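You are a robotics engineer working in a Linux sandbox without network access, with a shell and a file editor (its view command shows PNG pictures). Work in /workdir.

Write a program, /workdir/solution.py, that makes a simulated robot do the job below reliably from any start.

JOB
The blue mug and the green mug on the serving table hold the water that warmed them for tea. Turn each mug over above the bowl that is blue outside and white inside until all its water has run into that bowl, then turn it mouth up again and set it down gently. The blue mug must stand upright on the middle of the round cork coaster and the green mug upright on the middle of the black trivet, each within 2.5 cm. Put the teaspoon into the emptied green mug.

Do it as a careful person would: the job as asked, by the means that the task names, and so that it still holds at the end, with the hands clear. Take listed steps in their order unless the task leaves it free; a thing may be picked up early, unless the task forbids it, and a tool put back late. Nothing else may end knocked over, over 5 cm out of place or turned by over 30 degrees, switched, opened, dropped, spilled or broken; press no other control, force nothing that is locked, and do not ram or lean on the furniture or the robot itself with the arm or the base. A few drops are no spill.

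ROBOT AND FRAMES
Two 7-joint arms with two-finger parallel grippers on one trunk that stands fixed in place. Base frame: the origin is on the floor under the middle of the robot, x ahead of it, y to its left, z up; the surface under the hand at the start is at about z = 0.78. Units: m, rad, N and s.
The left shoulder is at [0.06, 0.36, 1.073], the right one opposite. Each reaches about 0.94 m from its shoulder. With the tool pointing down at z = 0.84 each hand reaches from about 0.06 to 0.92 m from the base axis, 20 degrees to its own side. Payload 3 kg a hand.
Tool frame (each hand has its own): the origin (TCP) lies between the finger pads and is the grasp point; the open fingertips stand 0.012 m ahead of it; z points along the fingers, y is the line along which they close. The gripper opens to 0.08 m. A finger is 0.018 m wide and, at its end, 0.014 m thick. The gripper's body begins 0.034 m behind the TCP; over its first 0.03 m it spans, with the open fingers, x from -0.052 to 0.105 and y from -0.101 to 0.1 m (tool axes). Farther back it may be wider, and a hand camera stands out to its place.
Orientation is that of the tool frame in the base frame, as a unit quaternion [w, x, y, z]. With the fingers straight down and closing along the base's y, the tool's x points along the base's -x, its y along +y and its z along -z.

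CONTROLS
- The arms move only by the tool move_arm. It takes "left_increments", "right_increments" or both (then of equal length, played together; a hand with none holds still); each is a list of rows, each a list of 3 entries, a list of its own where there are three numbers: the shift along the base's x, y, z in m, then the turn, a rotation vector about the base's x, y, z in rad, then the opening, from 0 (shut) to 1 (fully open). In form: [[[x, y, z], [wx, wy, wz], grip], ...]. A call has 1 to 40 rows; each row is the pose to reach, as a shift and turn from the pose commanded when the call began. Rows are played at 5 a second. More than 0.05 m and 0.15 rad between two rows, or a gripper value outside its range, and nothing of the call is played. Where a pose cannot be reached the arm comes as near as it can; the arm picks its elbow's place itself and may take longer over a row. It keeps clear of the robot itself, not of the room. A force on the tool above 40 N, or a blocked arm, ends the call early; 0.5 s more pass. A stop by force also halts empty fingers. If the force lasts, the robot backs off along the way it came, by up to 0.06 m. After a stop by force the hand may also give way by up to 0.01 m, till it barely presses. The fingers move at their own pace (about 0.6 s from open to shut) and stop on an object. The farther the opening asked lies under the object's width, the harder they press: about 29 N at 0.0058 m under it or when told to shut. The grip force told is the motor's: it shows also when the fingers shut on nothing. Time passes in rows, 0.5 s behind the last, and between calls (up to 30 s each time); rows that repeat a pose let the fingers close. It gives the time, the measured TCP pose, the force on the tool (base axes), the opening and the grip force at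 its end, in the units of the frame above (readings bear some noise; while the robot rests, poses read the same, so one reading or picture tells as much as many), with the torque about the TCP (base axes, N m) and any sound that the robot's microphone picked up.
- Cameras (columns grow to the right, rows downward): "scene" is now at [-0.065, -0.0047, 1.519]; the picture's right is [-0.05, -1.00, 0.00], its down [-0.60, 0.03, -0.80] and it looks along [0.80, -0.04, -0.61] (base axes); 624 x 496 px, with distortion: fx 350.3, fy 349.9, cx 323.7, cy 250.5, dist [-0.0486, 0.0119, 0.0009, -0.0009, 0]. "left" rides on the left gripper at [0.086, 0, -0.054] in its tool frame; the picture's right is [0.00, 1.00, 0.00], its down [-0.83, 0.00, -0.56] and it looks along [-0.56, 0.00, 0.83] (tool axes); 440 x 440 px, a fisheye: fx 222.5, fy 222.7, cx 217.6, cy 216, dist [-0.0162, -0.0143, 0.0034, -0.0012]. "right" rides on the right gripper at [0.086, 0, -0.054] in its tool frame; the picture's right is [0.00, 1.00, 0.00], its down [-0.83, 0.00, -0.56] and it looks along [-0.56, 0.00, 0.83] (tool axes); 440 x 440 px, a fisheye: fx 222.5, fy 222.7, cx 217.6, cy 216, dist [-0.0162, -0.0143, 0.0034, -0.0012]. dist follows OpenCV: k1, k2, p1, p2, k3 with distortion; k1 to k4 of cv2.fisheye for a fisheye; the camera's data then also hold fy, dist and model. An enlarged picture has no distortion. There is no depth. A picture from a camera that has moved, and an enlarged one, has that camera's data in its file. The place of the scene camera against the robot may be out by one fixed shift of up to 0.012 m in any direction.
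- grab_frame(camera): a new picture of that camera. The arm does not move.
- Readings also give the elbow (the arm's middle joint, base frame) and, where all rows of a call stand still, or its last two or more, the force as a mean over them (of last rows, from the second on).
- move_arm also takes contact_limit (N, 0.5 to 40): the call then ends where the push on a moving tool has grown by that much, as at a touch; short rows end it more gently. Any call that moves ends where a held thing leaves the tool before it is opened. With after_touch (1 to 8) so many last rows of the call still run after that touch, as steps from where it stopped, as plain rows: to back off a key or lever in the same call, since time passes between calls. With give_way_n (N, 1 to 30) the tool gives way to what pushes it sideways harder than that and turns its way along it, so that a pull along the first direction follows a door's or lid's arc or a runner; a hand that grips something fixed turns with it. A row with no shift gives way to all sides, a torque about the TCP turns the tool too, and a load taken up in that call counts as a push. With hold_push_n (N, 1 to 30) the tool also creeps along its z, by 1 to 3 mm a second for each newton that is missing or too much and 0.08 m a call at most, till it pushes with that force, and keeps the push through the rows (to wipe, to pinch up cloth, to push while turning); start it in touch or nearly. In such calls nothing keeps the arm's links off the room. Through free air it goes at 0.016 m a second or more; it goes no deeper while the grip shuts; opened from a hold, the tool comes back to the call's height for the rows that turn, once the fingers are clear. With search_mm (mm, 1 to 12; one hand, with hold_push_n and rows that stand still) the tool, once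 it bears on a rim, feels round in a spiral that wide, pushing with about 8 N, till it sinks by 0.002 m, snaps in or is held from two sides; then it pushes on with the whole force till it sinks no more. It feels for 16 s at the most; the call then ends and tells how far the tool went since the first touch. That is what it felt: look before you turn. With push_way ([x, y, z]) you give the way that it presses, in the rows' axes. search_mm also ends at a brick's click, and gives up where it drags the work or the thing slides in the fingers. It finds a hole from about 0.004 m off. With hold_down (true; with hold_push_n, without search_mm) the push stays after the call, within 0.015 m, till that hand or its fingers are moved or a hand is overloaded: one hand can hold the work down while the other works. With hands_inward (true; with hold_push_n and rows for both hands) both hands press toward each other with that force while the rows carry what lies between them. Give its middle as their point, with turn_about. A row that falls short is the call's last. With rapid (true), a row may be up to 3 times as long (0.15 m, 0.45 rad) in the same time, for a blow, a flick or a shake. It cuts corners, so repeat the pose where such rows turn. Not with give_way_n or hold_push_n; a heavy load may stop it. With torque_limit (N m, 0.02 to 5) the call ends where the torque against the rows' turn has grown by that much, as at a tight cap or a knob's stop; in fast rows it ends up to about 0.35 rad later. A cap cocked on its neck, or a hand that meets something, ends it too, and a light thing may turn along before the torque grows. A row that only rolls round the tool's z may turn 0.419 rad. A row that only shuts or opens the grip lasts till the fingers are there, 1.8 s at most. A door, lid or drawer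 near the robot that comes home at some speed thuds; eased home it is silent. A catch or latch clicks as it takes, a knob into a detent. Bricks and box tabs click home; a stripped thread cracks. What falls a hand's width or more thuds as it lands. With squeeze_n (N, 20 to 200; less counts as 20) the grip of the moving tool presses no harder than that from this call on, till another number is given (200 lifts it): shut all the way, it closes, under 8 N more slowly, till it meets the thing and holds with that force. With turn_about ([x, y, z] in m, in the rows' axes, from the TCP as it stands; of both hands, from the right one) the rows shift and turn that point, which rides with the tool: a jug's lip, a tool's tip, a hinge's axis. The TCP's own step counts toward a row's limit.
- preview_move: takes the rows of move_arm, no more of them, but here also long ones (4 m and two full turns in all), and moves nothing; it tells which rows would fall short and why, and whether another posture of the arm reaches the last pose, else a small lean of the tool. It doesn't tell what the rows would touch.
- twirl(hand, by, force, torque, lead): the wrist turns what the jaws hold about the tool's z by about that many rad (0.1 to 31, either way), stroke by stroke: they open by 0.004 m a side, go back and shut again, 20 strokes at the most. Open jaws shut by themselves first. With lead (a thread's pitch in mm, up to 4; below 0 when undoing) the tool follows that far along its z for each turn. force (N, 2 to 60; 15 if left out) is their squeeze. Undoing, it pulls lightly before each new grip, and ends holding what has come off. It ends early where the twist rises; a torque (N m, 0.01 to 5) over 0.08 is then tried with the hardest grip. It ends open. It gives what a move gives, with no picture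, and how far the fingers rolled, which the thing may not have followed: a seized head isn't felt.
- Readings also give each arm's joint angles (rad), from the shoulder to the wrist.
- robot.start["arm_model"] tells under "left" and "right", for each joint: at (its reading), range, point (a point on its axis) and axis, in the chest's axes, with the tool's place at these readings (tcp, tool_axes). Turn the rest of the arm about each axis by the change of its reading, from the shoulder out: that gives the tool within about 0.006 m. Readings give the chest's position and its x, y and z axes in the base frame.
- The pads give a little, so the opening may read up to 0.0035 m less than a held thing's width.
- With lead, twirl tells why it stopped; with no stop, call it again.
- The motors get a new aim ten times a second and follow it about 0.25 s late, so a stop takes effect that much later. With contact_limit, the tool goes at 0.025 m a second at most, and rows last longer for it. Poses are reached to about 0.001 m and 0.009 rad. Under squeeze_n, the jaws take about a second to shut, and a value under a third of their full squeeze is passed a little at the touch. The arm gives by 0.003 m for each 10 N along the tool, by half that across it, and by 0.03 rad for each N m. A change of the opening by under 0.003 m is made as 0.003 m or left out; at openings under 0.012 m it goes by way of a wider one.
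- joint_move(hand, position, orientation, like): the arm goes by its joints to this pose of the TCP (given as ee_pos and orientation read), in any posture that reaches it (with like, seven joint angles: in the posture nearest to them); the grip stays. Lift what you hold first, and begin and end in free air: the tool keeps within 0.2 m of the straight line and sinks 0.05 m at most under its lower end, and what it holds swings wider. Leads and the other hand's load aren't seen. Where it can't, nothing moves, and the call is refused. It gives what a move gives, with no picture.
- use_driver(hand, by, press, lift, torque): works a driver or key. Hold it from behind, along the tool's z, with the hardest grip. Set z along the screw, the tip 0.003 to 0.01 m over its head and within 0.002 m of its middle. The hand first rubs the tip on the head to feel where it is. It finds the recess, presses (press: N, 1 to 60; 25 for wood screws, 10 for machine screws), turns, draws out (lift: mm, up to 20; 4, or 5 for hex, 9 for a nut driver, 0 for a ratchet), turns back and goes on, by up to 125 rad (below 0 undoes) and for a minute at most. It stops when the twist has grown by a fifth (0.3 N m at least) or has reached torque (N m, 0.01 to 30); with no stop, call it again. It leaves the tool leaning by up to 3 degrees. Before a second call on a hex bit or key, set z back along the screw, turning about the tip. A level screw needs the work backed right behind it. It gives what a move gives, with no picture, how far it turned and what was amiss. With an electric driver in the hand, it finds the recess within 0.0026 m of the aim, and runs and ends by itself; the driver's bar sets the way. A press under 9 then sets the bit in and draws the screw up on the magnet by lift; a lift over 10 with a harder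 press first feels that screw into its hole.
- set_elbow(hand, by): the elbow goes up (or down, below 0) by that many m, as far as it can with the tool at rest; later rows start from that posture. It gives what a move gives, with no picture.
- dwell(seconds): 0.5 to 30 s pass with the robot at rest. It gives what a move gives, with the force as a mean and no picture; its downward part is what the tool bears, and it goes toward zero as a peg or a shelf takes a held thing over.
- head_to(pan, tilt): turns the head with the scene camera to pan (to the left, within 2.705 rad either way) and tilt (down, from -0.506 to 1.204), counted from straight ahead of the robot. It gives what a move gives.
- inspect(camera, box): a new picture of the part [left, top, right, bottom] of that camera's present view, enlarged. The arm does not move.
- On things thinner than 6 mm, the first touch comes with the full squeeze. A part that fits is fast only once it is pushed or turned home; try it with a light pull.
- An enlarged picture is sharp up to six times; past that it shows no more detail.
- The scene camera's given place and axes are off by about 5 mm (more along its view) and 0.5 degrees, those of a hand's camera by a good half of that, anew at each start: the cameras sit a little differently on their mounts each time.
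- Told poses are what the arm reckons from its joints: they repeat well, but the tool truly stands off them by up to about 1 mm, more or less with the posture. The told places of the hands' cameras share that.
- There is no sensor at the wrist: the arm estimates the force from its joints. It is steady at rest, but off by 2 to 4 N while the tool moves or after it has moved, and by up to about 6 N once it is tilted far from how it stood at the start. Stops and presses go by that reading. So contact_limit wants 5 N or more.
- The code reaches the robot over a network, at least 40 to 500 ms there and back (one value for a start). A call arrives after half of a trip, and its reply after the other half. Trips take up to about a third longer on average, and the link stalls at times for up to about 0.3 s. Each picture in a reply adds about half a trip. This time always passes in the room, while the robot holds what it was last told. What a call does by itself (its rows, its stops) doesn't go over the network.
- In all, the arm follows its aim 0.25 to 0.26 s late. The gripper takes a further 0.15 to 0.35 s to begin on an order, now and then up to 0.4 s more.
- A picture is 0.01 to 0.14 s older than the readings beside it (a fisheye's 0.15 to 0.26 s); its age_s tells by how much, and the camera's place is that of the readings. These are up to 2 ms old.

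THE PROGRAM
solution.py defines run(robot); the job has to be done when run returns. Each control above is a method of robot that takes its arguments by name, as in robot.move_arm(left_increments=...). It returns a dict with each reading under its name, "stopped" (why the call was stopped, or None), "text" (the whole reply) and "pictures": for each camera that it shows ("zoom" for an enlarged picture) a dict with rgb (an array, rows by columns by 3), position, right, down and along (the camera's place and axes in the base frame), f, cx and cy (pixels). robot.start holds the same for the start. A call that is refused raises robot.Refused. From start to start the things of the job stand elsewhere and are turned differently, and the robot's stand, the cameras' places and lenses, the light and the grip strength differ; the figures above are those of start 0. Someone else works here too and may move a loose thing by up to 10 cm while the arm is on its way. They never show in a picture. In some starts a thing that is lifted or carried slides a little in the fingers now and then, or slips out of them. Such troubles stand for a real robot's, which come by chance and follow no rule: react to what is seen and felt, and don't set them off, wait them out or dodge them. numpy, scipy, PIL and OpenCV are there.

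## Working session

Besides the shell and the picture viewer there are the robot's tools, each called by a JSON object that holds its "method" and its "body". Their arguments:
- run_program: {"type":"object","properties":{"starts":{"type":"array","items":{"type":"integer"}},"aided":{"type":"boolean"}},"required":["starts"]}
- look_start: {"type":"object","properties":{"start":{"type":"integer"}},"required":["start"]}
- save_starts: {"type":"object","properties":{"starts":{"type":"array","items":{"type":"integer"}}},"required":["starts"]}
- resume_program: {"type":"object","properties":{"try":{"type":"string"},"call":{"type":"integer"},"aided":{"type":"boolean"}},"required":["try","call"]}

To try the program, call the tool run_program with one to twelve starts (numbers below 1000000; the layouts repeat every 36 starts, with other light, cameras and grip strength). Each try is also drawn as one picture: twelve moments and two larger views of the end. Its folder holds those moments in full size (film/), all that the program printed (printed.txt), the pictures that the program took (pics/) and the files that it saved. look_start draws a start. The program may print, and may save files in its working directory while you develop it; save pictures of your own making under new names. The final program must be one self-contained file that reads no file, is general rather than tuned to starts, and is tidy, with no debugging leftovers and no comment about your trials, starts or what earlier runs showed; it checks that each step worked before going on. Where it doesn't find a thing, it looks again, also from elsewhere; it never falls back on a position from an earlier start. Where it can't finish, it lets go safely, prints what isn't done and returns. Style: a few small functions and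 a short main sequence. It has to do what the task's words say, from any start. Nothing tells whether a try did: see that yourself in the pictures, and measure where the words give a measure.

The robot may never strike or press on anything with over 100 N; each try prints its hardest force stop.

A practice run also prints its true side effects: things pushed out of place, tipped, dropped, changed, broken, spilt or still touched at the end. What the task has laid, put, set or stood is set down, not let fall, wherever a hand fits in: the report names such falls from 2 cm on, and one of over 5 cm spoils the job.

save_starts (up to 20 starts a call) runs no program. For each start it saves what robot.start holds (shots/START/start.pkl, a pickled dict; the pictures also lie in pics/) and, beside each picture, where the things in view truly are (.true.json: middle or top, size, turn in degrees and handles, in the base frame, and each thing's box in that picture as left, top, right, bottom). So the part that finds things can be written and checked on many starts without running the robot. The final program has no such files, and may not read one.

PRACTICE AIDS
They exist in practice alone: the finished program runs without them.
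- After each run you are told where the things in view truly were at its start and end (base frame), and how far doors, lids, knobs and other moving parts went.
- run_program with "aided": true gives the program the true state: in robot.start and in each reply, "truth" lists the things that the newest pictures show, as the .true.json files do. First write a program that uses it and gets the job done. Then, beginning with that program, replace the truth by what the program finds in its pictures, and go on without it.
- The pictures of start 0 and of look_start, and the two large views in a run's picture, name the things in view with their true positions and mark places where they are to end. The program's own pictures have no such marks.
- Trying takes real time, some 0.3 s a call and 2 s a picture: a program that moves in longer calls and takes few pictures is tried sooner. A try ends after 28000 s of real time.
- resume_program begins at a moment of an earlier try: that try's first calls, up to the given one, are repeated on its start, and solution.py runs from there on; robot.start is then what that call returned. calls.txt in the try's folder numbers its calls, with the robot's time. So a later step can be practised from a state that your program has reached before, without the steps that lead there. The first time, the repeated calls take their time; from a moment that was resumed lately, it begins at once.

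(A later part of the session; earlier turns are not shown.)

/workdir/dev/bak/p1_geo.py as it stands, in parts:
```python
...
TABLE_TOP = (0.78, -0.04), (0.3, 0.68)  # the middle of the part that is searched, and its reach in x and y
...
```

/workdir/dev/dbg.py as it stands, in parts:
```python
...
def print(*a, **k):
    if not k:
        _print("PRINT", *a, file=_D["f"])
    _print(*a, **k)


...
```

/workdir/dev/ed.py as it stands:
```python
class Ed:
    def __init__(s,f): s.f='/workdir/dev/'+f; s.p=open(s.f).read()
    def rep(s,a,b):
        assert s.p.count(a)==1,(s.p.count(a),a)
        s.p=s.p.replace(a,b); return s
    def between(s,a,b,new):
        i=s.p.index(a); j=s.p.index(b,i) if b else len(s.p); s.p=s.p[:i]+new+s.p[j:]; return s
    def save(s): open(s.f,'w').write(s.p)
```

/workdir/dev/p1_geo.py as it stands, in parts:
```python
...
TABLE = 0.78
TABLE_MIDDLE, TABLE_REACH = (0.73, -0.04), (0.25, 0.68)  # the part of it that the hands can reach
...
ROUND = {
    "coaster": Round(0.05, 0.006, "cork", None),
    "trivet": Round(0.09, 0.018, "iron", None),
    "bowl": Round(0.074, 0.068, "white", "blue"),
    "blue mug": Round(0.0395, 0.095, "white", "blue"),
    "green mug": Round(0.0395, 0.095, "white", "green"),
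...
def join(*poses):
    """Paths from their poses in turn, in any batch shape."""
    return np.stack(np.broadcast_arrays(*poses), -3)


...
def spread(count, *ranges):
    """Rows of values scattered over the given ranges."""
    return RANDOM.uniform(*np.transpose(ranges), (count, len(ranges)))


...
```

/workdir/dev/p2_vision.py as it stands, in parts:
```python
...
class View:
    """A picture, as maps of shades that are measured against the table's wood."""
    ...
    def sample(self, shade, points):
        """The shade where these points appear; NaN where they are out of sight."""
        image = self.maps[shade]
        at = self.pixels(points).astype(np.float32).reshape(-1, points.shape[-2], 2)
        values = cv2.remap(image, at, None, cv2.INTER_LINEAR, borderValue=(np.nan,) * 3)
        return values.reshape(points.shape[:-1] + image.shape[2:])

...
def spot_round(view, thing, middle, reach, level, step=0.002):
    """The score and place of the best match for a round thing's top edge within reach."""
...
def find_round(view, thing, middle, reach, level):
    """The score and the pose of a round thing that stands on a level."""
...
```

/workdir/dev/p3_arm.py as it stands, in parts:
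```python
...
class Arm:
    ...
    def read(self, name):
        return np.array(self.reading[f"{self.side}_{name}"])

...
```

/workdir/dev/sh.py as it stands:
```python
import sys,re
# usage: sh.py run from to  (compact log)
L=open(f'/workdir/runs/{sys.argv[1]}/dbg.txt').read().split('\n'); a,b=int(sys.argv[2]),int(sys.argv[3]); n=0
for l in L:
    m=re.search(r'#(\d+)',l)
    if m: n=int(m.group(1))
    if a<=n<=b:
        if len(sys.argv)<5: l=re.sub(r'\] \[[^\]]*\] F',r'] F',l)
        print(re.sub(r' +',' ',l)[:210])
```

```bash
cd /workdir; cat runs/027_start2/printed.txt; python3 dev/sh.py 027_start2 95 200 | grep -v "find \(coaster\|bowl\|blue\|trivet\)" | cut -c1-170 | head -150
```

```text
Trying to empty the blue mug and stand it on the coaster: the blue mug has slid in the fingers.
Trying to put the teaspoon into the green mug: the green mug is not where it was.
Trying to put the teaspoon into the green mug: the green mug is not where it was.
Trying to put the teaspoon into the green mug: the teaspoon has slipped out of the fingers.
Trying to put the teaspoon into the green mug: the green mug is not where it was.
Trying to put the teaspoon into the green mug: the teaspoon is not where the hand was going.
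Trying to put the teaspoon into the green mug: the teaspoon is not where the hand was going.
Trying to put the teaspoon into the green mug: the teaspoon is not where the hand was going.
Trying to put the teaspoon into the green mug: the teaspoon is not where the hand was going.
Not done: put the teaspoon into the green mug.
 #99 find green mug 0.97 [ 0.676 -0.517 0.798] h 0 err [ 1.9 -7.4 -47. ] yaw 166.0 tilt 0 z [0.798, 0.893]
 #99 find teaspoon 0.38 [ 0.926 -0.064 0.78 ] h -160 err [277. 88. -7.] yaw -100.0 tilt 0 z [0.78, 0.794]
 #99 find teaspoon 0.67 [ 0.648 -0.156 0.78 ] h -92 err [-1. -4. -7.] yaw -100.0 tilt 0 z [0.78, 0.794]
 #99 find teaspoon 0.67 [ 0.648 -0.156 0.78 ] h -92 err [-1. -4. -7.] yaw -100.0 tilt 0 z [0.78, 0.794]
SURVEY unseen [] ['blue mug 4', 'green mug 14']
 plan room 0.32 cost 0.02 [ 0.033 -0.033 1.283 -0.864 -0. -1.427 0.308]
 #103 254s joint r 0 [ 0.65 -0.086 1.08 ] F [ 0.2 -0.5 2.6] op 0.0438 0.0 
 #104 257s move_ r 8 [ 0.651 -0.086 0.92 ] F [0.3 0.1 1.2] op 0.0438 0.1 
 #105 find teaspoon 0.87 [ 0.648 -0.156 0.78 ] h -100 err [-1. -4. -7.] yaw -100.0 tilt 0 z [0.78, 0.794]
 look teaspoon off 11.6 heading -100.0
 #106 260s move_ r 8 [ 0.656 -0.112 0.834] F [-0.2 0.1 1.5] op 0.0438 0.2 
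 #107 find teaspoon 0.78 [ 0.65 -0.156 0.78 ] h -100 err [ 1. -4. -7.] yaw -100.0 tilt 0 z [0.78, 0.794]
 look teaspoon off 2.0 heading -100.0
 #108 263s move_ r 11 [ 0.655 -0.123 0.794] F [-0.1 1.4 1.7] op 0.0438 0.0 
 #109 265s move_ r 4 [ 0.655 -0.123 0.795] F [-0.2 1.3 1.8] op 0.0066 39.4 
 #110 269s move_ r 15 [ 0.655 -0.123 0.945] F [0. 1. 0.2] op 0.0066 40.4 
 plan room 0.33 cost 0.01 [-0.002 -1.431 0.315]
 #111 274s move_ r 15 [ 0.798 -0.467 1.013] F [-0.1 1.2 1.1] op 0.0066 39.8 
 #112 held teaspoon tcp [-33.301 -0. 15.059] dip 73.5 tilt 1 h -82 err [-0.3 -3.3 -0.9] yaw -82.0 tilt 5 z [0.997, 1.015]
 #112 find green mug -0.00 [ 0.496 -0.697 0.78 ] h 0 err [-178.1 -187.4 -65. ] yaw 166.0 tilt 0 z [0.798, 0.893]
 #112 find green mug -0.00 [ 0.646 -0.547 0.798] h 0 err [-28.1 -37.4 -47. ] yaw 166.0 tilt 0 z [0.798, 0.893]
PRINT Trying to put the teaspoon into the green mug: the green mug is not where it was.
 #113 278s move_ r 29 [ 0.696 -0.221 1.013] F [ 1.1 -1.7 1.8] op 0.0 30.9 STOP stopped in row 14 (right hand): the held thing left the tool; the commanded pose is now the
 #114 279s move_ r 4 [ 0.696 -0.22 1.013] F [ 1.2 -2.1 0.9] op 0.014 0.0 
 #115 281s move_ r 7 [ 0.697 -0.203 1.07 ] F [-0.6 0.2 0.6] op 0.014 0.1 
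 #116 285s joint r 0 [ 0.6 -0.6 1.08] F [ 0.1 -0.6 2.2] op 0.014 0.0 
 #121 find green mug 0.97 [ 0.676 -0.517 0.798] h 0 err [ 2. -7.4 -47. ] yaw 166.0 tilt 0 z [0.798, 0.893]
 #121 find teaspoon 0.38 [ 0.928 -0.064 0.78 ] h -160 err [227. 174. -7.] yaw -94.0 tilt 18 z [0.776, 0.799]
 #121 find teaspoon 0.79 [ 0.7 -0.242 0.78 ] h -88 err [-1. -4. -7.] yaw -94.0 tilt 18 z [0.776, 0.799]
 #121 find teaspoon 0.77 [ 0.7 -0.242 0.78 ] h -88 err [-1. -4. -7.] yaw -94.0 tilt 18 z [0.776, 0.799]
SURVEY unseen [] ['blue mug 4', 'green mug 13']
 plan room 0.35 cost 0.03 [ 0.002 -0.032 1.167 -0.914 -0.004 -1.488 0.275]
 #125 308s joint r 0 [ 0.697 -0.158 1.08 ] F [ 2. -0.6 2.3] op 0.014 0.1 
 #126 311s move_ r 8 [ 0.698 -0.159 0.915] F [1.5 0. 2.2] op 0.0439 0.1 
 #127 find teaspoon 0.89 [ 0.7 -0.24 0.78] h -96 err [-1. -2. -7.] yaw -94.0 tilt 18 z [0.776, 0.799]
 look teaspoon off 11.6 heading -96.0
 #128 313s move_ r 7 [ 0.705 -0.192 0.833] F [-0.3 0.9 3. ] op 0.0439 0.0 
 #129 find teaspoon 0.83 [ 0.7 -0.24 0.78] h -96 err [-1. -2. -7.] yaw -94.0 tilt 18 z [0.776, 0.799]
 look teaspoon off 0.0 heading -96.0
 #130 317s move_ r 11 [ 0.704 -0.208 0.795] F [-0.6 1.2 2.9] op 0.0439 0.0 
 #131 319s move_ r 4 [ 0.704 -0.208 0.795] F [-0.6 1.2 2.8] op 0.0062 40.1 
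 #132 322s move_ r 15 [ 0.703 -0.208 0.945] F [ 0.6 -0.1 -0.6] op 0.0062 39.9 
 plan room 0.35 cost 0.00 [-0.001 -1.466 0.25 ]
 #133 327s move_ r 12 [ 0.802 -0.458 1.014] F [0.2 0.7 0.9] op 0.0062 39.7 
 #134 held teaspoon tcp [-32.356 -0. 15.57 ] dip 66.9 tilt 0 h -84 err [-1.1 -1.9 -0.6] yaw -82.0 tilt 18 z [0.994, 1.018]
 #134 find green mug -0.00 [ 0.496 -0.697 0.78 ] h 0 err [-178. -187.4 -65. ] yaw 166.0 tilt 0 z [0.798, 0.893]
 #134 find green mug -0.00 [ 0.646 -0.547 0.798] h 0 err [-28. -37.4 -47. ] yaw 166.0 tilt 0 z [0.798, 0.893]
PRINT Trying to put the teaspoon into the green mug: the green mug is not where it was.
 #135 333s move_ r 24 [ 0.703 -0.208 0.825] F [-1.1 0.6 3.1] op 0.0062 40.3 
 #136 held teaspoon tcp [-32.356 -0. 15.57 ] dip 66.9 tilt 0 h -96 err [-1.9 -0.9 -0.4] yaw -93.0 tilt 18 z [0.805, 0.829]
 #137 334s move_ r 4 [ 0.703 -0.208 0.808] F [-0.4 -0.5 1.5] op 0.0062 39.6 
 #138 337s move_ r 16 [ 0.704 -0.207 0.795] F [-0.2 0.2 1.8] op 0.0062 39.9 STOP stopped in row 10 (right hand): the force on the tool changed by as much as was asked; th
 #139 339s move_ r 4 [ 0.704 -0.208 0.795] F [0.1 0. 1.6] op 0.0202 0.0 
 #140 341s move_ r 7 [ 0.706 -0.184 0.85 ] F [ 1. -0.3 1.6] op 0.0202 0.0 
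 #141 344s move_ r 10 [ 0.7 -0.184 1.08 ] F [-1.5 0.2 0.1] op 0.0442 0.0 
 #142 348s joint r 0 [ 0.6 -0.6 1.079] F [-0.4 -0.8 1.4] op 0.0442 0.1 
 #147 find green mug 0.97 [ 0.676 -0.517 0.798] h 0 err [ 2. -7.4 -47. ] yaw 166.0 tilt 0 z [0.798, 0.893]
 #147 find teaspoon 0.38 [ 0.926 -0.064 0.78 ] h -160 err [224. 175. -7.] yaw -94.0 tilt 18 z [0.776, 0.799]
 #147 find teaspoon 0.77 [ 0.702 -0.244 0.78 ] h -88 err [ 0. -5. -7.] yaw -94.0 tilt 18 z [0.776, 0.799]
 #147 find teaspoon 0.79 [ 0.702 -0.244 0.78 ] h -88 err [ 0. -5. -7.] yaw -94.0 tilt 18 z [0.776, 0.799]
SURVEY unseen [] ['blue mug 4', 'green mug 13']
 plan room 0.34 cost 0.02 [ 0.011 -0.034 1.258 -0.921 -0. -1.48 0.313]
 #151 370s joint r 0 [ 0.7 -0.17 1.08] F [ 1.1 -1.1 0. ] op 0.0442 0.1 
 #152 372s move_ r 8 [ 0.699 -0.17 0.918] F [-0.8 0.3 1.7] op 0.0442 0.0 
 #153 find teaspoon 0.88 [ 0.7 -0.242 0.78 ] h -96 err [-2. -3. -7.] yaw -94.0 tilt 18 z [0.776, 0.799]
 look teaspoon off 11.6 heading -96.0
 #154 375s move_ r 7 [ 0.705 -0.196 0.834] F [0.1 1.5 1.8] op 0.0442 0.1 
 #155 find teaspoon 0.85 [ 0.702 -0.242 0.78 ] h -96 err [ 0. -3. -7.] yaw -94.0 tilt 18 z [0.776, 0.799]
 look teaspoon off 2.0 heading -96.0
 #156 378s move_ r 11 [ 0.705 -0.209 0.795] F [1.8 0.5 2.3] op 0.0442 0.0 
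 #157 380s move_ r 4 [ 0.706 -0.209 0.795] F [1. 1.6 1.7] op 0.0062 39.7 
 #158 382s move_ r 15 [ 0.705 -0.207 0.854] F [ 0.9 1.2 -0.1] op 0.0 31.5 STOP stopped in row 7 (right hand): the held thing left the tool; the commanded pose is now the 
PRINT Trying to put the teaspoon into the green mug: the teaspoon has slipped out of the fingers.
 #159 384s move_ r 4 [ 0.705 -0.207 0.854] F [ 0.8 0.3 -0.3] op 0.014 0.0 
 #160 386s move_ r 7 [ 0.707 -0.189 0.91 ] F [0.2 0.2 0.7] op 0.014 0.1 
 #161 388s move_ r 8 [ 0.7 -0.189 1.08 ] F [-0.2 0.3 0. ] op 0.0439 0.1 
 #162 392s joint r 0 [ 0.6 -0.6 1.08] F [-0.4 0.9 1.4] op 0.0439 0.0 
 #167 find green mug 0.97 [ 0.676 -0.517 0.798] h 0 err [ 2. -7.4 -47. ] yaw 166.0 tilt 0 z [0.798, 0.893]
 #167 find teaspoon 0.38 [ 0.926 -0.064 0.78 ] h -160 err [211. 165. -7.] yaw -94.0 tilt 13 z [0.777, 0.798]
 #167 find teaspoon 0.60 [ 0.714 -0.234 0.78 ] h -84 err [-1. -5. -7.] yaw -94.0 tilt 13 z [0.777, 0.798]
 #167 find teaspoon 0.57 [ 0.714 -0.234 0.78 ] h -84 err [-1. -5. -7.] yaw -94.0 tilt 13 z [0.777, 0.798]
SURVEY unseen [] ['blue mug 4', 'green mug 13']
 plan room 0.32 cost 0.02 [-0.139 -0.034 1.253 -0.787 0.007 -1.512 0.225]
 #171 414s joint r 0 [ 0.7 -0.16 1.079] F [ 1.5 -1.8 2.2] op 0.0439 0.1 
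 #172 416s move_ r 8 [ 0.706 -0.159 0.919] F [-0.7 -0.9 1.8] op 0.0439 0.0 
 #173 find teaspoon 0.85 [ 0.714 -0.236 0.78 ] h -92 err [-1. -7. -7.] yaw -94.0 tilt 13 z [0.777, 0.798]
 look teaspoon off 11.6 heading -92.0
 #174 420s move_ r 8 [ 0.716 -0.189 0.834] F [-0.1 1.1 1.4] op 0.0439 0.0 
 #175 find teaspoon 0.72 [ 0.714 -0.236 0.78 ] h -96 err [-1. -7. -7.] yaw -94.0 tilt 13 z [0.777, 0.798]
 look teaspoon off 5.8 heading -96.0
 #176 423s move_ r 11 [ 0.717 -0.202 0.795] F [-0.3 0.6 1.5] op 0.0439 0.0 
 #177 425s move_ r 4 [ 0.717 -0.202 0.795] F [1.4 0.6 1.8] op 0.0061 39.9 
 #178 429s move_ r 15 [ 0.718 -0.202 0.945] F [-0.1 0.2 0.2] op 0.0061 39.7 
 plan room 0.34 cost 0.01 [ 0.049 -1.47 0.289]
 #179 434s move_ r 12 [ 0.8 -0.469 1.013] F [-0.7 1.1 1. ] op 0.0061 40.2 
 #180 held teaspoon tcp [-34.245 0. 15.211] dip 71.8 tilt 1 h -84 err [ 0.2 -6.8 -0.5] yaw -86.0 tilt 8 z [0.995, 1.015]
 #180 find green mug -0.00 [ 0.496 -0.697 0.78 ] h 0 err [-178. -187.4 -65. ] yaw 166.0 tilt 0 z [0.798, 0.893]
 #180 find green mug -0.00 [ 0.646 -0.547 0.798] h 0 err [-28. -37.4 -47. ] yaw 166.0 tilt 0 z [0.798, 0.893]
PRINT Trying to put the teaspoon into the green mug: the green mug is not where it was.
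 #181 439s move_ r 25 [ 0.718 -0.201 0.885] F [0.9 0.4 1.6] op 0.0 29.8 STOP stopped in row 22 (right hand): the held thing left the tool; the commanded pose is now the m
 #182 441s move_ r 4 [ 0.718 -0.202 0.884] F [1. 0.2 1. ] op 0.014 0.0 
 #183 443s move_ r 7 [ 0.72 -0.183 0.942] F [0.7 1.4 0.4] op 0.014 0.0 
 #184 445s move_ r 7 [ 0.7 -0.182 1.08 ] F [ 1.1 -1. -0.4] op 0.0439 0.0 
 #185 448s joint r 0 [ 0.6 -0.6 1.08] F [-1.1 -2.1 1.9] op 0.0439 0.1 
 #190 find green mug 0.97 [ 0.676 -0.517 0.798] h 0 err [ 2. -7.4 -47. ] yaw 166.0 tilt 0 z [0.798, 0.893]
 #190 find teaspoon 0.38 [ 0.926 -0.064 0.78 ] h -160 err [281. 128. -7.] yaw -133.0 tilt 13 z [0.777, 0.798]
 #190 find teaspoon 0.71 [ 0.642 -0.196 0.78 ] h -124 err [-3. -4. -7.] yaw -133.0 tilt 13 z [0.777, 0.798]
 #190 find teaspoon 0.71 [ 0.642 -0.196 0.78 ] h -128 err [-3. -4. -7.] yaw -133.0 tilt 13 z [0.777, 0.798]
SURVEY unseen [] ['blue mug 4', 'green mug 10']
 plan room 0.31 cost 0.01 [ 0.088 -0.032 1.264 -0.552 -0.002 -1.522 0.258]
 #194 472s joint r 0 [ 0.686 -0.14 1.08 ] F [0.7 0.7 0.1] op 0.0439 0.0 
 #195 475s move_ r 8 [ 0.686 -0.139 0.919] F [0.4 0. 1.2] op 0.0439 0.1 
 #196 find teaspoon 0.41 [ 0.638 -0.204 0.78 ] h 56 err [ -7. -12. -7.] yaw -133.0 tilt 13 z [0.777, 0.798]
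 #196 find teaspoon 0.41 [ 0.638 -0.204 0.78 ] h 56 err [ -7. -12. -7.] yaw -133.0 tilt 13 z [0.777, 0.798]
 look teaspoon off 256.0 heading 56.0
PRINT Trying to put the teaspoon into the green mug: the teaspoon is not where the hand was going.
 #197 477s move_ r 4 [ 0.686 -0.139 0.919] F [0.5 0. 1.3] op 0.0439 0.1 
 #198 479s move_ r 7 [ 0.697 -0.125 0.976] F [-1.2 -0.4 1. ] op 0.0439 0.0 
 #199 481s move_ r 6 [ 0.697 -0.125 1.08 ] F [0.5 1.3 0.4] op 0.0439 0.2 
 #200 486s joint r 0 [ 0.6 -0.6 1.079] F [-0.2 -1.3 1.8] op 0.0439 0.0 
```

```bash
cd /workdir; ls runs/027_start2/pics | sed -n 60,140p | tr '\n' ' '; cat dev/mp.py; cat dev/mkfind.py; cat dev/ft.py
```

```text
095_right.png 101_right.json 101_right.png 106_right.json 106_right.png 108_right.json 108_right.png 117_scene.json 117_scene.png 118_zoom.json 118_zoom.png 119_zoom.json 119_zoom.png 120_zoom.json 120_zoom.png 122_scene.json 122_scene.png 123_zoom.json 123_zoom.png 127_right.json 127_right.png 129_right.json 129_right.png 135_right.json 135_right.png 141_scene.json 141_scene.png 142_zoom.json 142_zoom.png 143_zoom.json 143_zoom.png 144_zoom.json 144_zoom.png 146_scene.json 146_scene.png 147_zoom.json 147_zoom.png 150_right.json 150_right.png 153_right.json 153_right.png 158_right.json 158_right.png 161_right.json 161_right.png 169_scene.json 169_scene.png 170_zoom.json 170_zoom.png 171_zoom.json 171_zoom.png 172_zoom.json 172_zoom.png 174_scene.json 174_scene.png 175_zoom.json 175_zoom.png 178_right.json 178_right.png 180_right.json 180_right.png 190_scene.json 190_scene.png 191_zoom.json 191_zoom.png 192_zoom.json 192_zoom.png 193_zoom.json 193_zoom.png 195_scene.json 195_scene.png 196_zoom.json 196_zoom.png 199_right.json 199_right.png 201_right.json 201_right.png 207_right.json 207_right.png 215_scene.json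 215_scene.png import sys,cv2,numpy as np
# usage: mp.py out cols size files...
out,cols,size=sys.argv[1],int(sys.argv[2]),int(sys.argv[3])
ims=[]
for f in sys.argv[4:]:
    im=cv2.imread(f); s=size/max(im.shape[:2]); im=cv2.resize(im,None,fx=s,fy=s,interpolation=cv2.INTER_AREA if s<1 else cv2.INTER_CUBIC)
    cv2.putText(im,f.split('/')[-1][:-4],(4,14),0,0.45,(0,255,255),1); ims.append(im)
h=max(i.shape[0] for i in ims); w=max(i.shape[1] for i in ims); rows=(len(ims)+cols-1)//cols
M=np.zeros((rows*h,cols*w,3),np.uint8)
for k,i in enumerate(ims): M[k//cols*h:k//cols*h+i.shape[0],k%cols*w:k%cols*w+i.shape[1]]=i
cv2.imwrite(out,M)
import pickle,glob,json,re,os,sys
exec(''.join(open('/workdir/dev/'+f).read() for f in ['p1_geo.py','p2_vision.py']))
from PIL import Image
def load(j):
    d=json.load(open(j)); d['rgb']=np.array(Image.open(j[:-5]+'.png').convert('RGB')); return d
def toolof(p):
    C=np.array([p['right'],p['down'],p['along']]).T
    a=np.radians(34); M=np.array([[0,1,0],[-np.cos(a),0,-np.sin(a)],[-np.sin(a),0,np.cos(a)]]).T
    T=np.eye(4); T[:3,:3]=C@M.T; T[:3,3]=np.array(p['position'])-T[:3,:3]@CAMERA; return T
S=[];seen=set()
for d in sorted(glob.glob('/workdir/runs/0*/dbg.txt')):
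    d=d[:-8]; run=d[14:]
    if int(run[:3])<12: continue
    calls=[int(l.split()[0]) for l in open(d+'/calls.txt') if l.split()[-1] in('grab_frame','inspect')]
    js=[j for j in sorted(glob.glob(d+'/pics/*.json')) if '/000_' not in j and 'true' not in j]
    if len(js)!=len(calls): print('skip',run,len(js),len(calls)); continue
    J=dict(zip(calls,js))
    try: H={e[0]:e for e in pickle.load(open(d+'/log.pkl','rb')) if len(e)==8}
    except Exception: H={}
    E={c:find_mount_error(View(load(d+f'/pics/000_{c}.json')),toolof(load(d+f'/pics/000_{c}.json'))) for c in('left','right')}
    best={}
    for m in re.finditer(r'#(\d+) find ([a-z ]+) (\S+) \[([^\]]*)\] h (\S+) err \[([^\]]*)\] yaw (\S+) tilt (\d+) z \[([\d.]+)',open(d+'/dbg.txt').read()):
        n,name,sc=int(m[1]),m[2],float(m[3]); at=np.array(m[4].split(),float); err=np.array(m[6].split(),float)/1e3
        if n not in J or norm(err[:2])>.035 or (int(m[8])>3 and name!='teaspoon') or float(m[9])>.8: continue
        if sc>best.get((n,name),(0,))[0]: best[n,name]=(sc,at,err,float(m[7]),float(m[9]))
    for (n,name),(sc,at,err,yaw,z) in best.items():
        cam=J[n].split('_')[-1][:-5]
        key=(run.split('start')[1],name,cam,*np.round(at[:2]*50),round(sc*10))
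        if key in seen: continue
        seen.add(key)
        s=dict(tag=f'{run}:{n}',name=name,cam=cam,old=sc,true=at[:2]-err[:2],at=at[:2],level=TABLE if name=='teaspoon' else z,yaw=yaw,hide=None,off=0)
        if cam=='zoom': s['files']=[J[k] for k in(n-2,n-1,n)]
        else:
            s['files']=[J[n]]; s['off']=toolof(json.load(open(J[n])))[:3,:3]@E[cam]
            if n in H: s['hide']=carry(H[n][3]@H[n][5],MUG_OUTLINE if 'mug' in H[n][2] else SPOON_OUTLINE)
        S.append(s)
pickle.dump(S,open('finds.pkl','wb')); print(Counter((s['name'],s['cam']=='zoom') for s in S))
import pickle,sys,json
from PIL import Image
from multiprocessing import Pool
src=''.join(open('/workdir/dev/'+(sys.argv[2] if len(sys.argv)>2 else '')+f).read() for f in ['p1_geo.py','p2_vision.py'])
exec(src); cv2.setNumThreads(1)
def load(j):
    d=json.load(open(j)); d['rgb']=np.array(Image.open(j[:-5]+'.png').convert('RGB')); return d
S=[s for s in pickle.load(open('finds.pkl','rb')) if s['name'].split()[-1] in sys.argv[1].split(',')]
def one(s):
    vs=[View(load(f),s['off']) for f in s['files']]; T=ROUND[s['name']]
    if s['hide'] is not None: vs[0].hide(s['hide'])
    sc,p=max((find_round(v,T,s['at'],.03,s['level']) for v in vs),key=lambda m:m[0])
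    e=(place(p)[:2]-(s['at'] if s['cam']=='zoom' else s['true']))*1e3
    for v in vs: v.hide(place(p)+circle(T.radius+.012,T.height))
    f,fp=max((find_round(v,T,*(TABLE_TOP if s['cam']=='zoom' else (s['at'],.14)),s['level']) for v in vs),key=lambda m:m[0])
    return sc,f,*e,*place(fp)[:2]
with Pool(2) as P: R=np.array(P.map(one,S))
np.set_printoptions(precision=2,suppress=True,linewidth=220)
for key in sorted({(s['name'],s['cam']=='zoom') for s in S}):
    i=np.array([k for k,s in enumerate(S) if (s['name'],s['cam']=='zoom')==key]); r=R[i]
    print(key,len(i),'true',np.percentile(r[:,0],[0,10,50]),'false',np.percentile(r[:,1],[50,90,100]),'err',np.median(r[:,2:4],0),r[:,2:4].std(0),np.abs(r[:,2:4]).max(0))
    print('    low',[(S[k]['tag'],round(float(R[k,0]),2)) for k in i[np.argsort(r[:,0])[:3]]],'false',[(S[k]['tag'],R[k,4:]) for k in i[np.argsort(-r[:,1])[:2]]])
```

```bash
cd /workdir/dev; export OMP_NUM_THREADS=1; cat > pic.py <<'E'
import sys,glob
# usage: pic.py run n... -> file names of the pictures of these calls
d='/workdir/runs/'+sys.argv[1]
calls=[int(l.split()[0]) for l in open(d+'/calls.txt') if l.split()[-1] in('grab_frame','inspect')]
js=[j for j in sorted(glob.glob(d+'/pics/*.json')) if '/000_' not in j and 'true' not in j]
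J=dict(zip(calls,js))
print(' '.join(J[int(n)][:-5]+'.png' for n in sys.argv[2:]))
E
python3 mp.py m0.png 3 440 $(python3 pic.py 027_start2 112 134 196 173 175 105)
```

```text
(no output)
```

View /workdir/dev/m0.png

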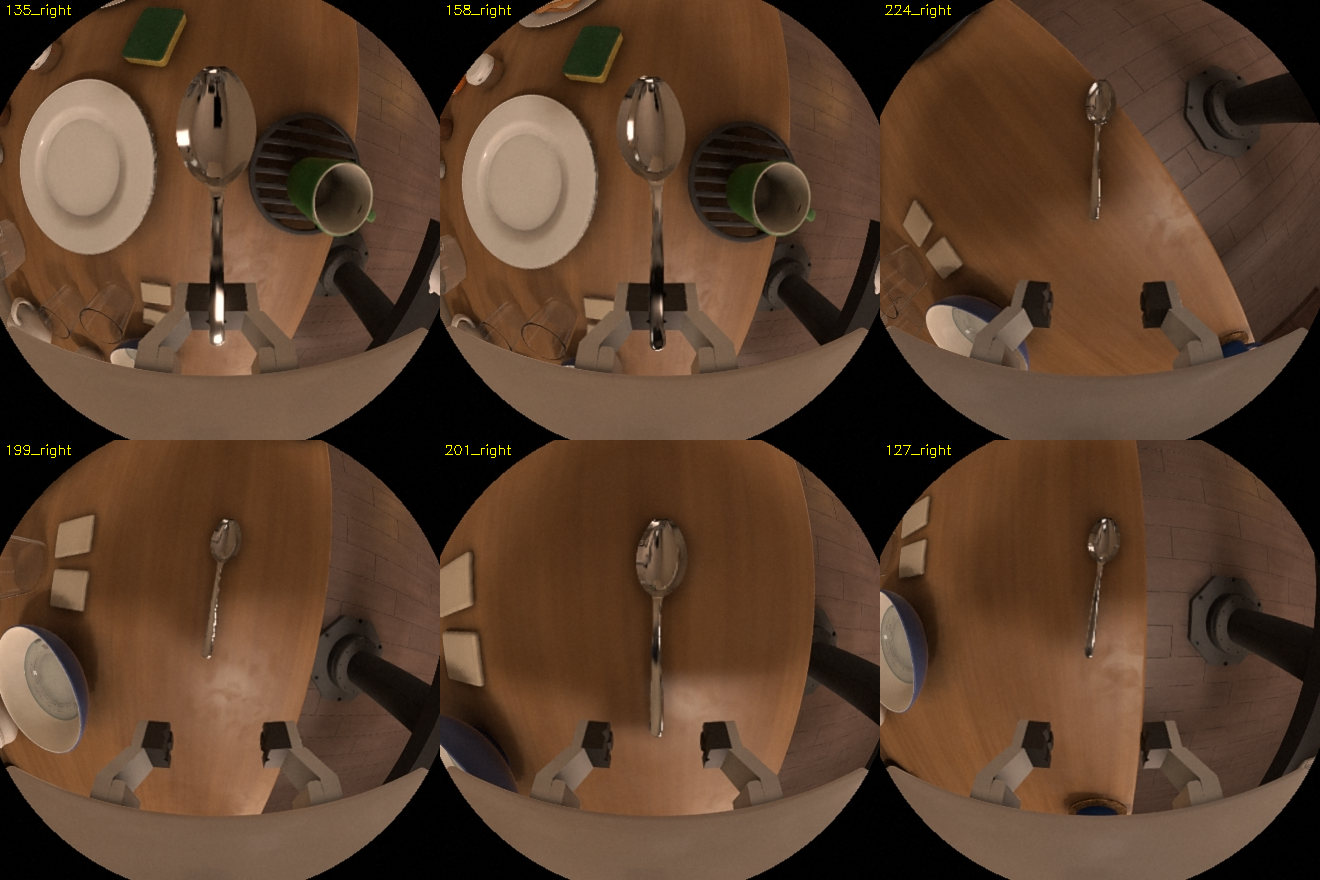

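```bash
cd /workdir/dev; export OMP_NUM_THREADS=1; cat > vm.py <<'E'
import sys,json
exec(''.join(open('/workdir/dev/'+f).read() for f in ['p1_geo.py','p2_vision.py']))
from PIL import Image
def load(j):
    d=json.load(open(j)); d['rgb']=np.array(Image.open(j[:-5]+'.png').convert('RGB')); return d
if __name__=='__main__':
    rows=[]
    for f in sys.argv[2:]:
        v=View(load(f[:-4]+'.json'))
        ims=[v.camera['rgb'][...,::-1]]+[cv2.cvtColor((np.clip(np.nan_to_num(v.maps[k])/(2 if k=='white' else 1),0,1)*255).astype(np.uint8),cv2.COLOR_GRAY2BGR) for k in sys.argv[1].split(',')]
        rows.append(np.hstack([cv2.resize(i,(440,int(440*i.shape[0]/i.shape[1]))) for i in ims]))
    cv2.imwrite('m0.png',np.vstack(rows))
E
python3 vm.py white,green $(python3 pic.py 027_start2 112); python3 - <<'E'
import sys; sys.argv=['x']
exec(open('vm.py').read().split('if __name__')[0])
v=View(load('/workdir/runs/027_start2/pics/135_right.json'))
T=ROUND['green mug']
print(find_round(v,T,(.676,-.517),.14,.798)[0])
print(spot_round(v,T._replace(wall=None),(.676,-.517),.14,.798))
for p in [(305,185),(300,180),(340,200),(318,200),(343,165),(355,200)]: print(p, v.maps['colour'][p[1],p[0]], v.camera['rgb'][p[1],p[0]])
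E
```

```text
-0.0
(np.float64(-0.06588537959568645), array([ 0.754, -0.379,  0.893]))
(305, 185) [-0.28965563  0.63180995 -1.4026232 ] [22 35  6]
(300, 180) [-0.28457588  0.5572381  -1.3510618 ] [23 34  7]
(340, 200) [-0.10461563  0.00886706 -1.0244896 ] [40 30 19]
(318, 200) [-0.12695187 -0.01980492 -1.2457526 ] [33 24 15]
(343, 165) [0.09897023 0.06735662 0.18830824] [135 111  88]
(355, 200) [-0.08822411  0.02391222 -0.67865634] [59 46 30]
```

View /workdir/dev/m0.png

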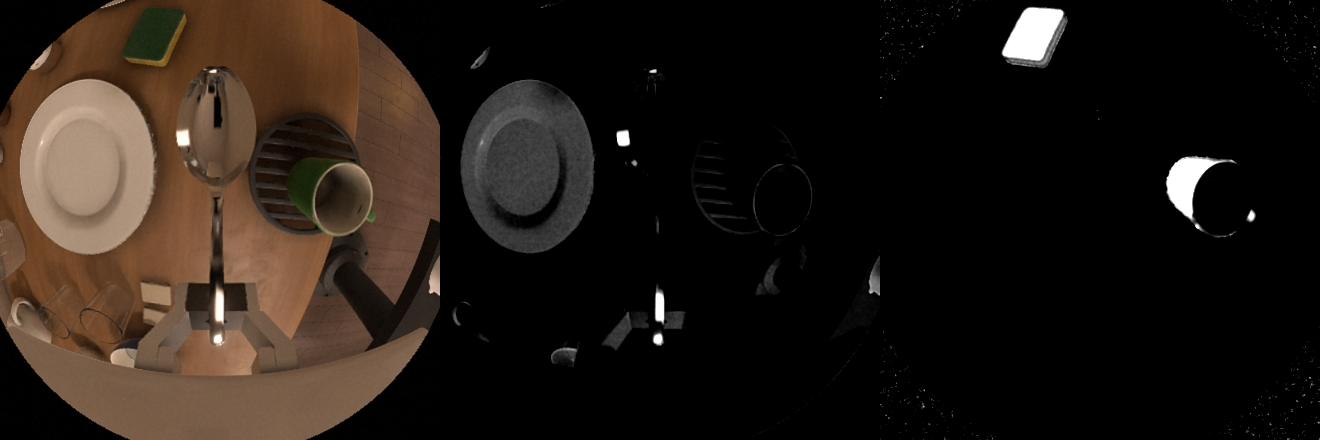

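```bash
cd /workdir/dev; export OMP_NUM_THREADS=1; cat > wr.py <<'E'
import sys,glob,pickle
exec(open('vm.py').read().split('if __name__')[0])
from multiprocessing import Pool
cv2.setNumThreads(1)
def one(j):
    p=load(j); v=View.__new__(View); v.camera=p; v.eye=np.array(p['position'])
    logs=np.log(cv2.GaussianBlur(p['rgb'].astype(np.float32),(0,0),.6)+6)
    v.maps={'colour':np.dstack([logs[...,2]-logs[...,0],logs[...,1]-logs[...,0],logs.mean(2)])}
    P=spread(3000,(.58,.95),(-.55,.4),(TABLE,TABLE)); t=v.sample('colour',P); r=P-v.eye
    return t,(r@p['down']<.8*(r@p['along']))
F=[j for j in sorted(glob.glob('/workdir/runs/02[3-7]*/pics/*.json')) if 'true' not in j and 'scene' not in j and '000_' not in j]
with Pool(2) as P: R=P.map(one,F)
pickle.dump((F,R),open('/tmp/wr.pkl','wb')); print(len(F))
E
python3 wr.py; cat > wr2.py <<'E'
import pickle,numpy as np
from collections import defaultdict
np.set_printoptions(precision=2,suppress=True,linewidth=200)
F,R=pickle.load(open('/tmp/wr.pkl','rb'))
def old(t,m): return np.median(t[(t[:,0]<-.4)&(t[:,1]<-.1)],0)
def cut(t,m): return old(t[m],None)
def warm(t,m):
    t=t[m]; w=t[(t[:,0]<-.4)&(t[:,1]<-.1)]
    return np.median(w[w[:,0]<np.quantile(w[:,0],.25)+.2],0)
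def warm2(t,m):
    t=t[m]; w=t[(t[:,0]<-.4)&(t[:,1]<-.1)]
    return np.median(w[w[:,0]<np.quantile(w[:,0],.25)+.3],0)
E={f.__name__:np.array([f(*r) for r in R]) for f in(old,cut,warm,warm2)}
G=defaultdict(list)
for i,f in enumerate(F): G[f.split('/')[3],f.split('_')[-1][:-5]].append(i)
print('min count',sorted(((t[m,0]<-.4)&(t[m,1]<-.1)).sum() for t,m in R)[:10])
for k,e in E.items():
    d=np.zeros_like(e)
    for g,i in G.items(): d[i]=e[i]-np.nanmedian(E['old'][i],0)
    print(k,'cold',np.nanpercentile(d[:,0],[0,1,10,50,90,99,100]),'light',np.nanpercentile(d[:,2],[0,1,10,50,90,99,100]),[F[i][14:-5].replace('/pics','') for i in np.argsort(-d[:,0])[:4]])
for g,i in G.items():
    if g[0].startswith('027'): print(g,len(i),np.median(E['warm'][i],0),E['warm'][i].std(0))
E
python3 wr2.py
```

```text
2001
min count [np.int64(152), np.int64(197), np.int64(207), np.int64(243), np.int64(259), np.int64(274), np.int64(275), np.int64(276), np.int64(282), np.int64(283)]
old cold [-0.31 -0.11 -0.02  0.    0.01  0.08  0.17] light [-0.68 -0.16 -0.08  0.    0.07  0.14  0.32] ['027_start21/173_right', '023_start8/122_right', '027_start2/180_right', '027_start2/158_right']
cut cold [-0.36 -0.12 -0.02 -0.    0.01  0.07  0.17] light [-0.65 -0.19 -0.08  0.    0.07  0.14  0.32] ['027_start21/173_right', '023_start8/122_right', '023_start11/165_right', '023_start9/180_right']
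warm cold [-0.39 -0.14 -0.03 -0.01  0.01  0.03  0.11] light [-0.74 -0.22 -0.09 -0.01  0.07  0.12  0.29] ['027_start21/173_right', '023_start8/122_right', '023_start21/040_left', '023_start7/127_right']
warm2 cold [-0.38 -0.14 -0.02 -0.    0.01  0.05  0.16] light [-0.7  -0.21 -0.08 -0.    0.07  0.13  0.3 ] ['027_start21/173_right', '023_start8/122_right', '023_start7/127_right', '023_start21/040_left']
('027_start11', 'zoom') 42 [-0.81 -0.37  4.47] [0.01 0.   0.07]
('027_start11', 'left') 8 [-0.72 -0.32  4.46] [0.02 0.   0.03]
('027_start11', 'right') 10 [-0.77 -0.34  4.41] [0.02 0.01 0.07]
('027_start14', 'zoom') 75 [-0.78 -0.34  4.5 ] [0.01 0.   0.09]
('027_start14', 'left') 29 [-0.89 -0.39  4.5 ] [0.   0.   0.03]
('027_start14', 'right') 24 [-0.75 -0.33  4.53] [0.   0.   0.05]
('027_start17', 'zoom') 14 [-0.85 -0.38  4.33] [0.01 0.   0.09]
('027_start17', 'left') 7 [-0.83 -0.37  4.28] [0.02 0.01 0.12]
('027_start17', 'right') 10 [-0.8  -0.36  4.35] [0.03 0.01 0.11]
('027_start2', 'zoom') 44 [-0.87 -0.38  4.46] [0.01 0.   0.05]
('027_start2', 'left') 11 [-0.81 -0.35  4.42] [0.02 0.   0.07]
('027_start2', 'right') 23 [-0.96 -0.44  4.24] [0.09 0.03 0.14]
('027_start21', 'zoom') 45 [-0.8  -0.35  4.51] [0.02 0.01 0.06]
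('027_start21', 'left') 11 [-0.84 -0.37  4.4 ] [0.03 0.01 0.06]
('027_start21', 'right') 16 [-0.81 -0.36  4.38] [0.04 0.01 0.07]
('027_start5', 'zoom') 14 [-0.77 -0.33  4.5 ] [0.01 0.   0.05]
('027_start5', 'left') 8 [-0.71 -0.3   4.43] [0.02 0.   0.05]
('027_start5', 'right') 11 [-0.7  -0.28  4.54] [0.01 0.   0.07]
('027_start8', 'zoom') 57 [-0.71 -0.32  4.35] [0.01 0.   0.04]
('027_start8', 'left') 28 [-0.6  -0.28  4.43] [0.01 0.   0.08]
('027_start8', 'right') 18 [-0.73 -0.34  4.24] [0.01 0.   0.06]
('027_start9', 'zoom') 14 [-0.86 -0.4   4.6 ] [0.02 0.01 0.11]
('027_start9', 'left') 7 [-0.75 -0.31  4.49] [0.02 0.01 0.3 ]
('027_start9', 'right') 10 [-0.78 -0.35  4.49] [0.04 0.01 0.07]
```

```bash
cd /workdir/dev; export OMP_NUM_THREADS=1; cat >> wr2.py <<'E'
for i in G['027_start2','right']: print(F[i][-14:],*(E[k][i] for k in E))
from PIL import Image
im=np.array(Image.open('/workdir/runs/027_start2/pics/135_right.png')).astype(float)
for n,(x,y) in dict(plate=(80,165),wood=(280,70),wood2=(280,290),wood3=(180,240),body=(220,410),floor=(400,150),rim=(343,165),inside=(362,200)).items():
    c=im[y-1:y+2,x-1:x+2].mean((0,1)); l=np.log(c+6); print(n,c,l[2]-l[0],l[1]-l[0],l.mean())
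E
python3 wr2.py | tail -32
```

```text
('027_start9', 'right') 10 [-0.78 -0.35  4.49] [0.04 0.01 0.07]
082_right.json [-0.9  -0.42  4.44] [-0.9  -0.42  4.44] [-0.91 -0.42  4.44] [-0.91 -0.42  4.44]
084_right.json [-0.9  -0.42  4.27] [-0.9  -0.42  4.27] [-0.92 -0.43  4.28] [-0.92 -0.42  4.28]
089_right.json [-0.8  -0.39  4.43] [-0.8  -0.39  4.43] [-0.9  -0.41  4.44] [-0.89 -0.41  4.44]
095_right.json [-0.82 -0.4   4.37] [-0.89 -0.41  4.35] [-0.95 -0.43  4.27] [-0.94 -0.43  4.28]
101_right.json [-0.89 -0.41  4.31] [-0.92 -0.42  4.27] [-0.96 -0.44  4.24] [-0.95 -0.44  4.26]
106_right.json [-0.6  -0.32  4.46] [-0.63 -0.33  4.45] [-0.8  -0.39  4.48] [-0.77 -0.38  4.48]
108_right.json [-0.69 -0.35  4.47] [-0.69 -0.35  4.48] [-0.88 -0.42  4.45] [-0.87 -0.41  4.47]
127_right.json [-0.83 -0.4   4.43] [-0.91 -0.42  4.35] [-0.94 -0.43  4.29] [-0.94 -0.43  4.31]
129_right.json [-0.54 -0.3   4.53] [-0.92 -0.43  4.27] [-0.97 -0.44  4.19] [-0.96 -0.44  4.21]
135_right.json [-0.49 -0.25  4.59] [-0.6  -0.31  4.54] [-0.69 -0.35  4.51] [-0.62 -0.32  4.54]
150_right.json [-0.56 -0.3   4.56] [-0.92 -0.42  4.28] [-0.97 -0.44  4.19] [-0.96 -0.44  4.23]
153_right.json [-0.57 -0.3   4.43] [-0.96 -0.44  4.15] [-0.99 -0.45  4.09] [-0.99 -0.45  4.1 ]
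158_right.json [-0.47 -0.24  4.6 ] [-0.63 -0.33  4.5 ] [-0.73 -0.37  4.45] [-0.69 -0.35  4.44]
161_right.json [-0.51 -0.26  4.45] [-0.95 -0.43  4.14] [-0.99 -0.45  4.07] [-0.98 -0.45  4.08]
178_right.json [-0.59 -0.32  4.56] [-0.87 -0.41  4.35] [-0.96 -0.43  4.23] [-0.94 -0.43  4.29]
180_right.json [-0.47 -0.24  4.53] [-0.94 -0.43  4.13] [-1.   -0.45  4.03] [-0.99 -0.45  4.05]
199_right.json [-0.59 -0.32  4.55] [-0.87 -0.41  4.34] [-0.97 -0.44  4.2 ] [-0.95 -0.43  4.26]
201_right.json [-0.48 -0.24  4.59] [-0.93 -0.43  4.18] [-0.99 -0.45  4.1 ] [-0.98 -0.45  4.11]
207_right.json [-0.49 -0.25  4.53] [-0.62 -0.32  4.47] [-0.69 -0.35  4.41] [-0.64 -0.33  4.46]
224_right.json [-0.91 -0.42  4.24] [-0.92 -0.42  4.21] [-0.98 -0.44  4.16] [-0.97 -0.44  4.18]
240_right.json [-0.9  -0.42  4.4 ] [-0.92 -0.42  4.37] [-0.96 -0.44  4.32] [-0.95 -0.43  4.34]
255_right.json [-0.91 -0.42  4.24] [-0.93 -0.42  4.19] [-0.97 -0.44  4.12] [-0.96 -0.44  4.15]
270_right.json [-0.91 -0.42  4.34] [-0.92 -0.42  4.3 ] [-0.97 -0.44  4.21] [-0.96 -0.44  4.24]
plate [175.67 149.22 126.44] -0.3160102357060586 -0.1573157240743912 5.044398186068317
wood [78.44 47.22 24.44] -1.020190326892306 -0.46161783586946115 3.9421578016902346
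wood2 [147.78 105.89  79.11] -0.5915509664370235 -0.3180022434590528 4.732324155542703
wood3 [135.22  91.78  61.44] -0.7390304801299559 -0.36763736371720235 4.581445412570849
body [121.67  94.67  74.11] -0.46600814056380724 -0.23760797180577686 4.6148839963893415
floor [90.67 63.   46.  ] -0.620024915730983 -0.3371621297151508 4.252206285830366
rim [141.11 117.67  95.33] -0.3727727464226227 -0.1735983852214087 4.809064448612724
inside [77.   61.44 42.89] -0.5292904582205109 -0.20753639407331903 4.173231657031988
```

```bash
cd /workdir/dev; export OMP_NUM_THREADS=1; cp p?_*.py bak/; python3 - <<'E'
from ed import Ed
Ed('mkfind.py').rep("""        if n not in J or norm(err[:2])>.035 or""","""        if n in J and 'zoom' not in J[n] and norm(err[:2])>.035 and name!='teaspoon' and norm(err[:2])<.3: at,err,sc=at-err,err*0,.01
        if n not in J or norm(err[:2])>.035 or""").save()
Ed('ft.py').rep("*(TABLE_TOP if","*((TABLE_MIDDLE,TABLE_REACH) if").save()
E
python3 mkfind.py | tail -3; time python3 ft.py mug,bowl,coaster,trivet
```

```text
Counter({('green mug', False): 54, ('teaspoon', False): 52, ('bowl', False): 43, ('trivet', True): 39, ('blue mug', False): 38, ('blue mug', True): 36, ('green mug', True): 35, ('teaspoon', True): 30, ('bowl', True): 25, ('coaster', True): 21, ('coaster', False): 16, ('trivet', False): 15})
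('blue mug', False) 38 true [0.42 0.83 0.95] false [0.02 0.09 0.27] err [ 1.12 -0.08] [1.12 1.  ] [4.19 1.86]
    low [('027_start11:12', 0.42), ('012_start24:14', 0.73), ('023_start11:12', 0.74)] false [('027_start14:12', array([0.83, 0.18])), ('023_start9:12', array([0.86, 0.21]))]
('blue mug', True) 36 true [0.77 0.85 0.93] false [0.15 0.2  0.22] err [-0.3   0.26] [0.49 0.4 ] [1.91 1.01]
    low [('023_start6:7', 0.77), ('027_start14:7', 0.81), ('027_start5:7', 0.82)] false [('012_start1:7', array([0.79, 0.04])), ('018_start40:43', array([ 0.86, -0.07]))]
('bowl', False) 43 true [0.42 0.49 0.57] false [0.11 0.23 0.31] err [-0.48  0.46] [1.04 1.8 ] [2.66 4.16]
    low [('012_start3:26', 0.42), ('012_start1:62', 0.43), ('023_start8:69', 0.45)] false [('023_start7:71', array([0.99, 0.06])), ('023_start7:67', array([0.99, 0.06]))]
('bowl', True) 25 true [0.53 0.76 0.96] false [0.04 0.14 0.14] err [0.19 0.33] [0.38 0.45] [1.12 1.31]
    low [('012_start3:138', 0.53), ('012_start3:154', 0.53), ('027_start14:7', 0.75)] false [('027_start11:7', array([0.95, 0.07])), ('012_start3:7', array([0.89, 0.4 ]))]
('coaster', False) 16 true [0.55 0.71 0.84] false [0.18 0.31 0.31] err [0.04 0.78] [1.03 1.49] [2.58 3.54]
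    low [('027_start11:32', 0.55), ('012_start1:33', 0.65), ('018_start3:32', 0.77)] false [('018_start3:32', array([0.6 , 0.45])), ('023_start21:32', array([0.65, 0.45]))]
('coaster', True) 21 true [0.18 0.29 0.8 ] false [0.28 0.35 0.37] err [0.13 0.11] [6.83 0.76] [32.19  2.99]
    low [('023_start9:91', 0.18), ('023_start21:45', 0.2), ('018_start24:42', 0.29)] false [('027_start14:7', array([ 0.58, -0.26])), ('023_start9:91', array([0.63, 0.46]))]
('green mug', False) 54 true [0.   0.81 0.92] false [0.01 0.06 0.17] err [0.67 0.35] [4.34 4.19] [30. 30.]
    low [('027_start2:112', -0.0), ('012_start3:113', 0.66), ('012_start2:50', 0.73)] false [('023_start11:95', array([ 0.61, -0.13])), ('023_start11:134', array([ 0.62, -0.13]))]
('green mug', True) 35 true [0.61 0.82 0.95] false [0.   0.08 0.2 ] err [-0.11  0.16] [0.38 0.34] [1.17 0.99]
    low [('023_start11:7', 0.61), ('023_start11:123', 0.76), ('023_start7:7', 0.8)] false [('023_start6:7', array([ 0.76, -0.13])), ('012_start24:7', array([ 0.77, -0.18]))]
('trivet', False) 15 true [0.37 0.47 0.57] false [0.   0.09 0.12] err [-0.15  0.87] [0.96 3.06] [ 2.15 11.92]
    low [('027_start2:86', 0.37), ('018_start3:69', 0.47), ('027_start5:68', 0.47)] false [('023_start11:140', array([ 0.57, -0.33])), ('018_start3:69', array([ 0.6 , -0.37]))]
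('trivet', True) 39 true [0.51 0.62 0.7 ] false [0.23 0.29 0.32] err [ 0.36 -0.  ] [2.51 1.74] [10.52  5.44]
    low [('027_start2:99', 0.51), ('027_start17:75', 0.51), ('012_start2:83', 0.56)] false [('023_start11:153', array([0.76, 0.19])), ('023_start11:7', array([0.76, 0.19]))]
real	0m44.344s
user	1m8.738s
sys	0m12.222s
```

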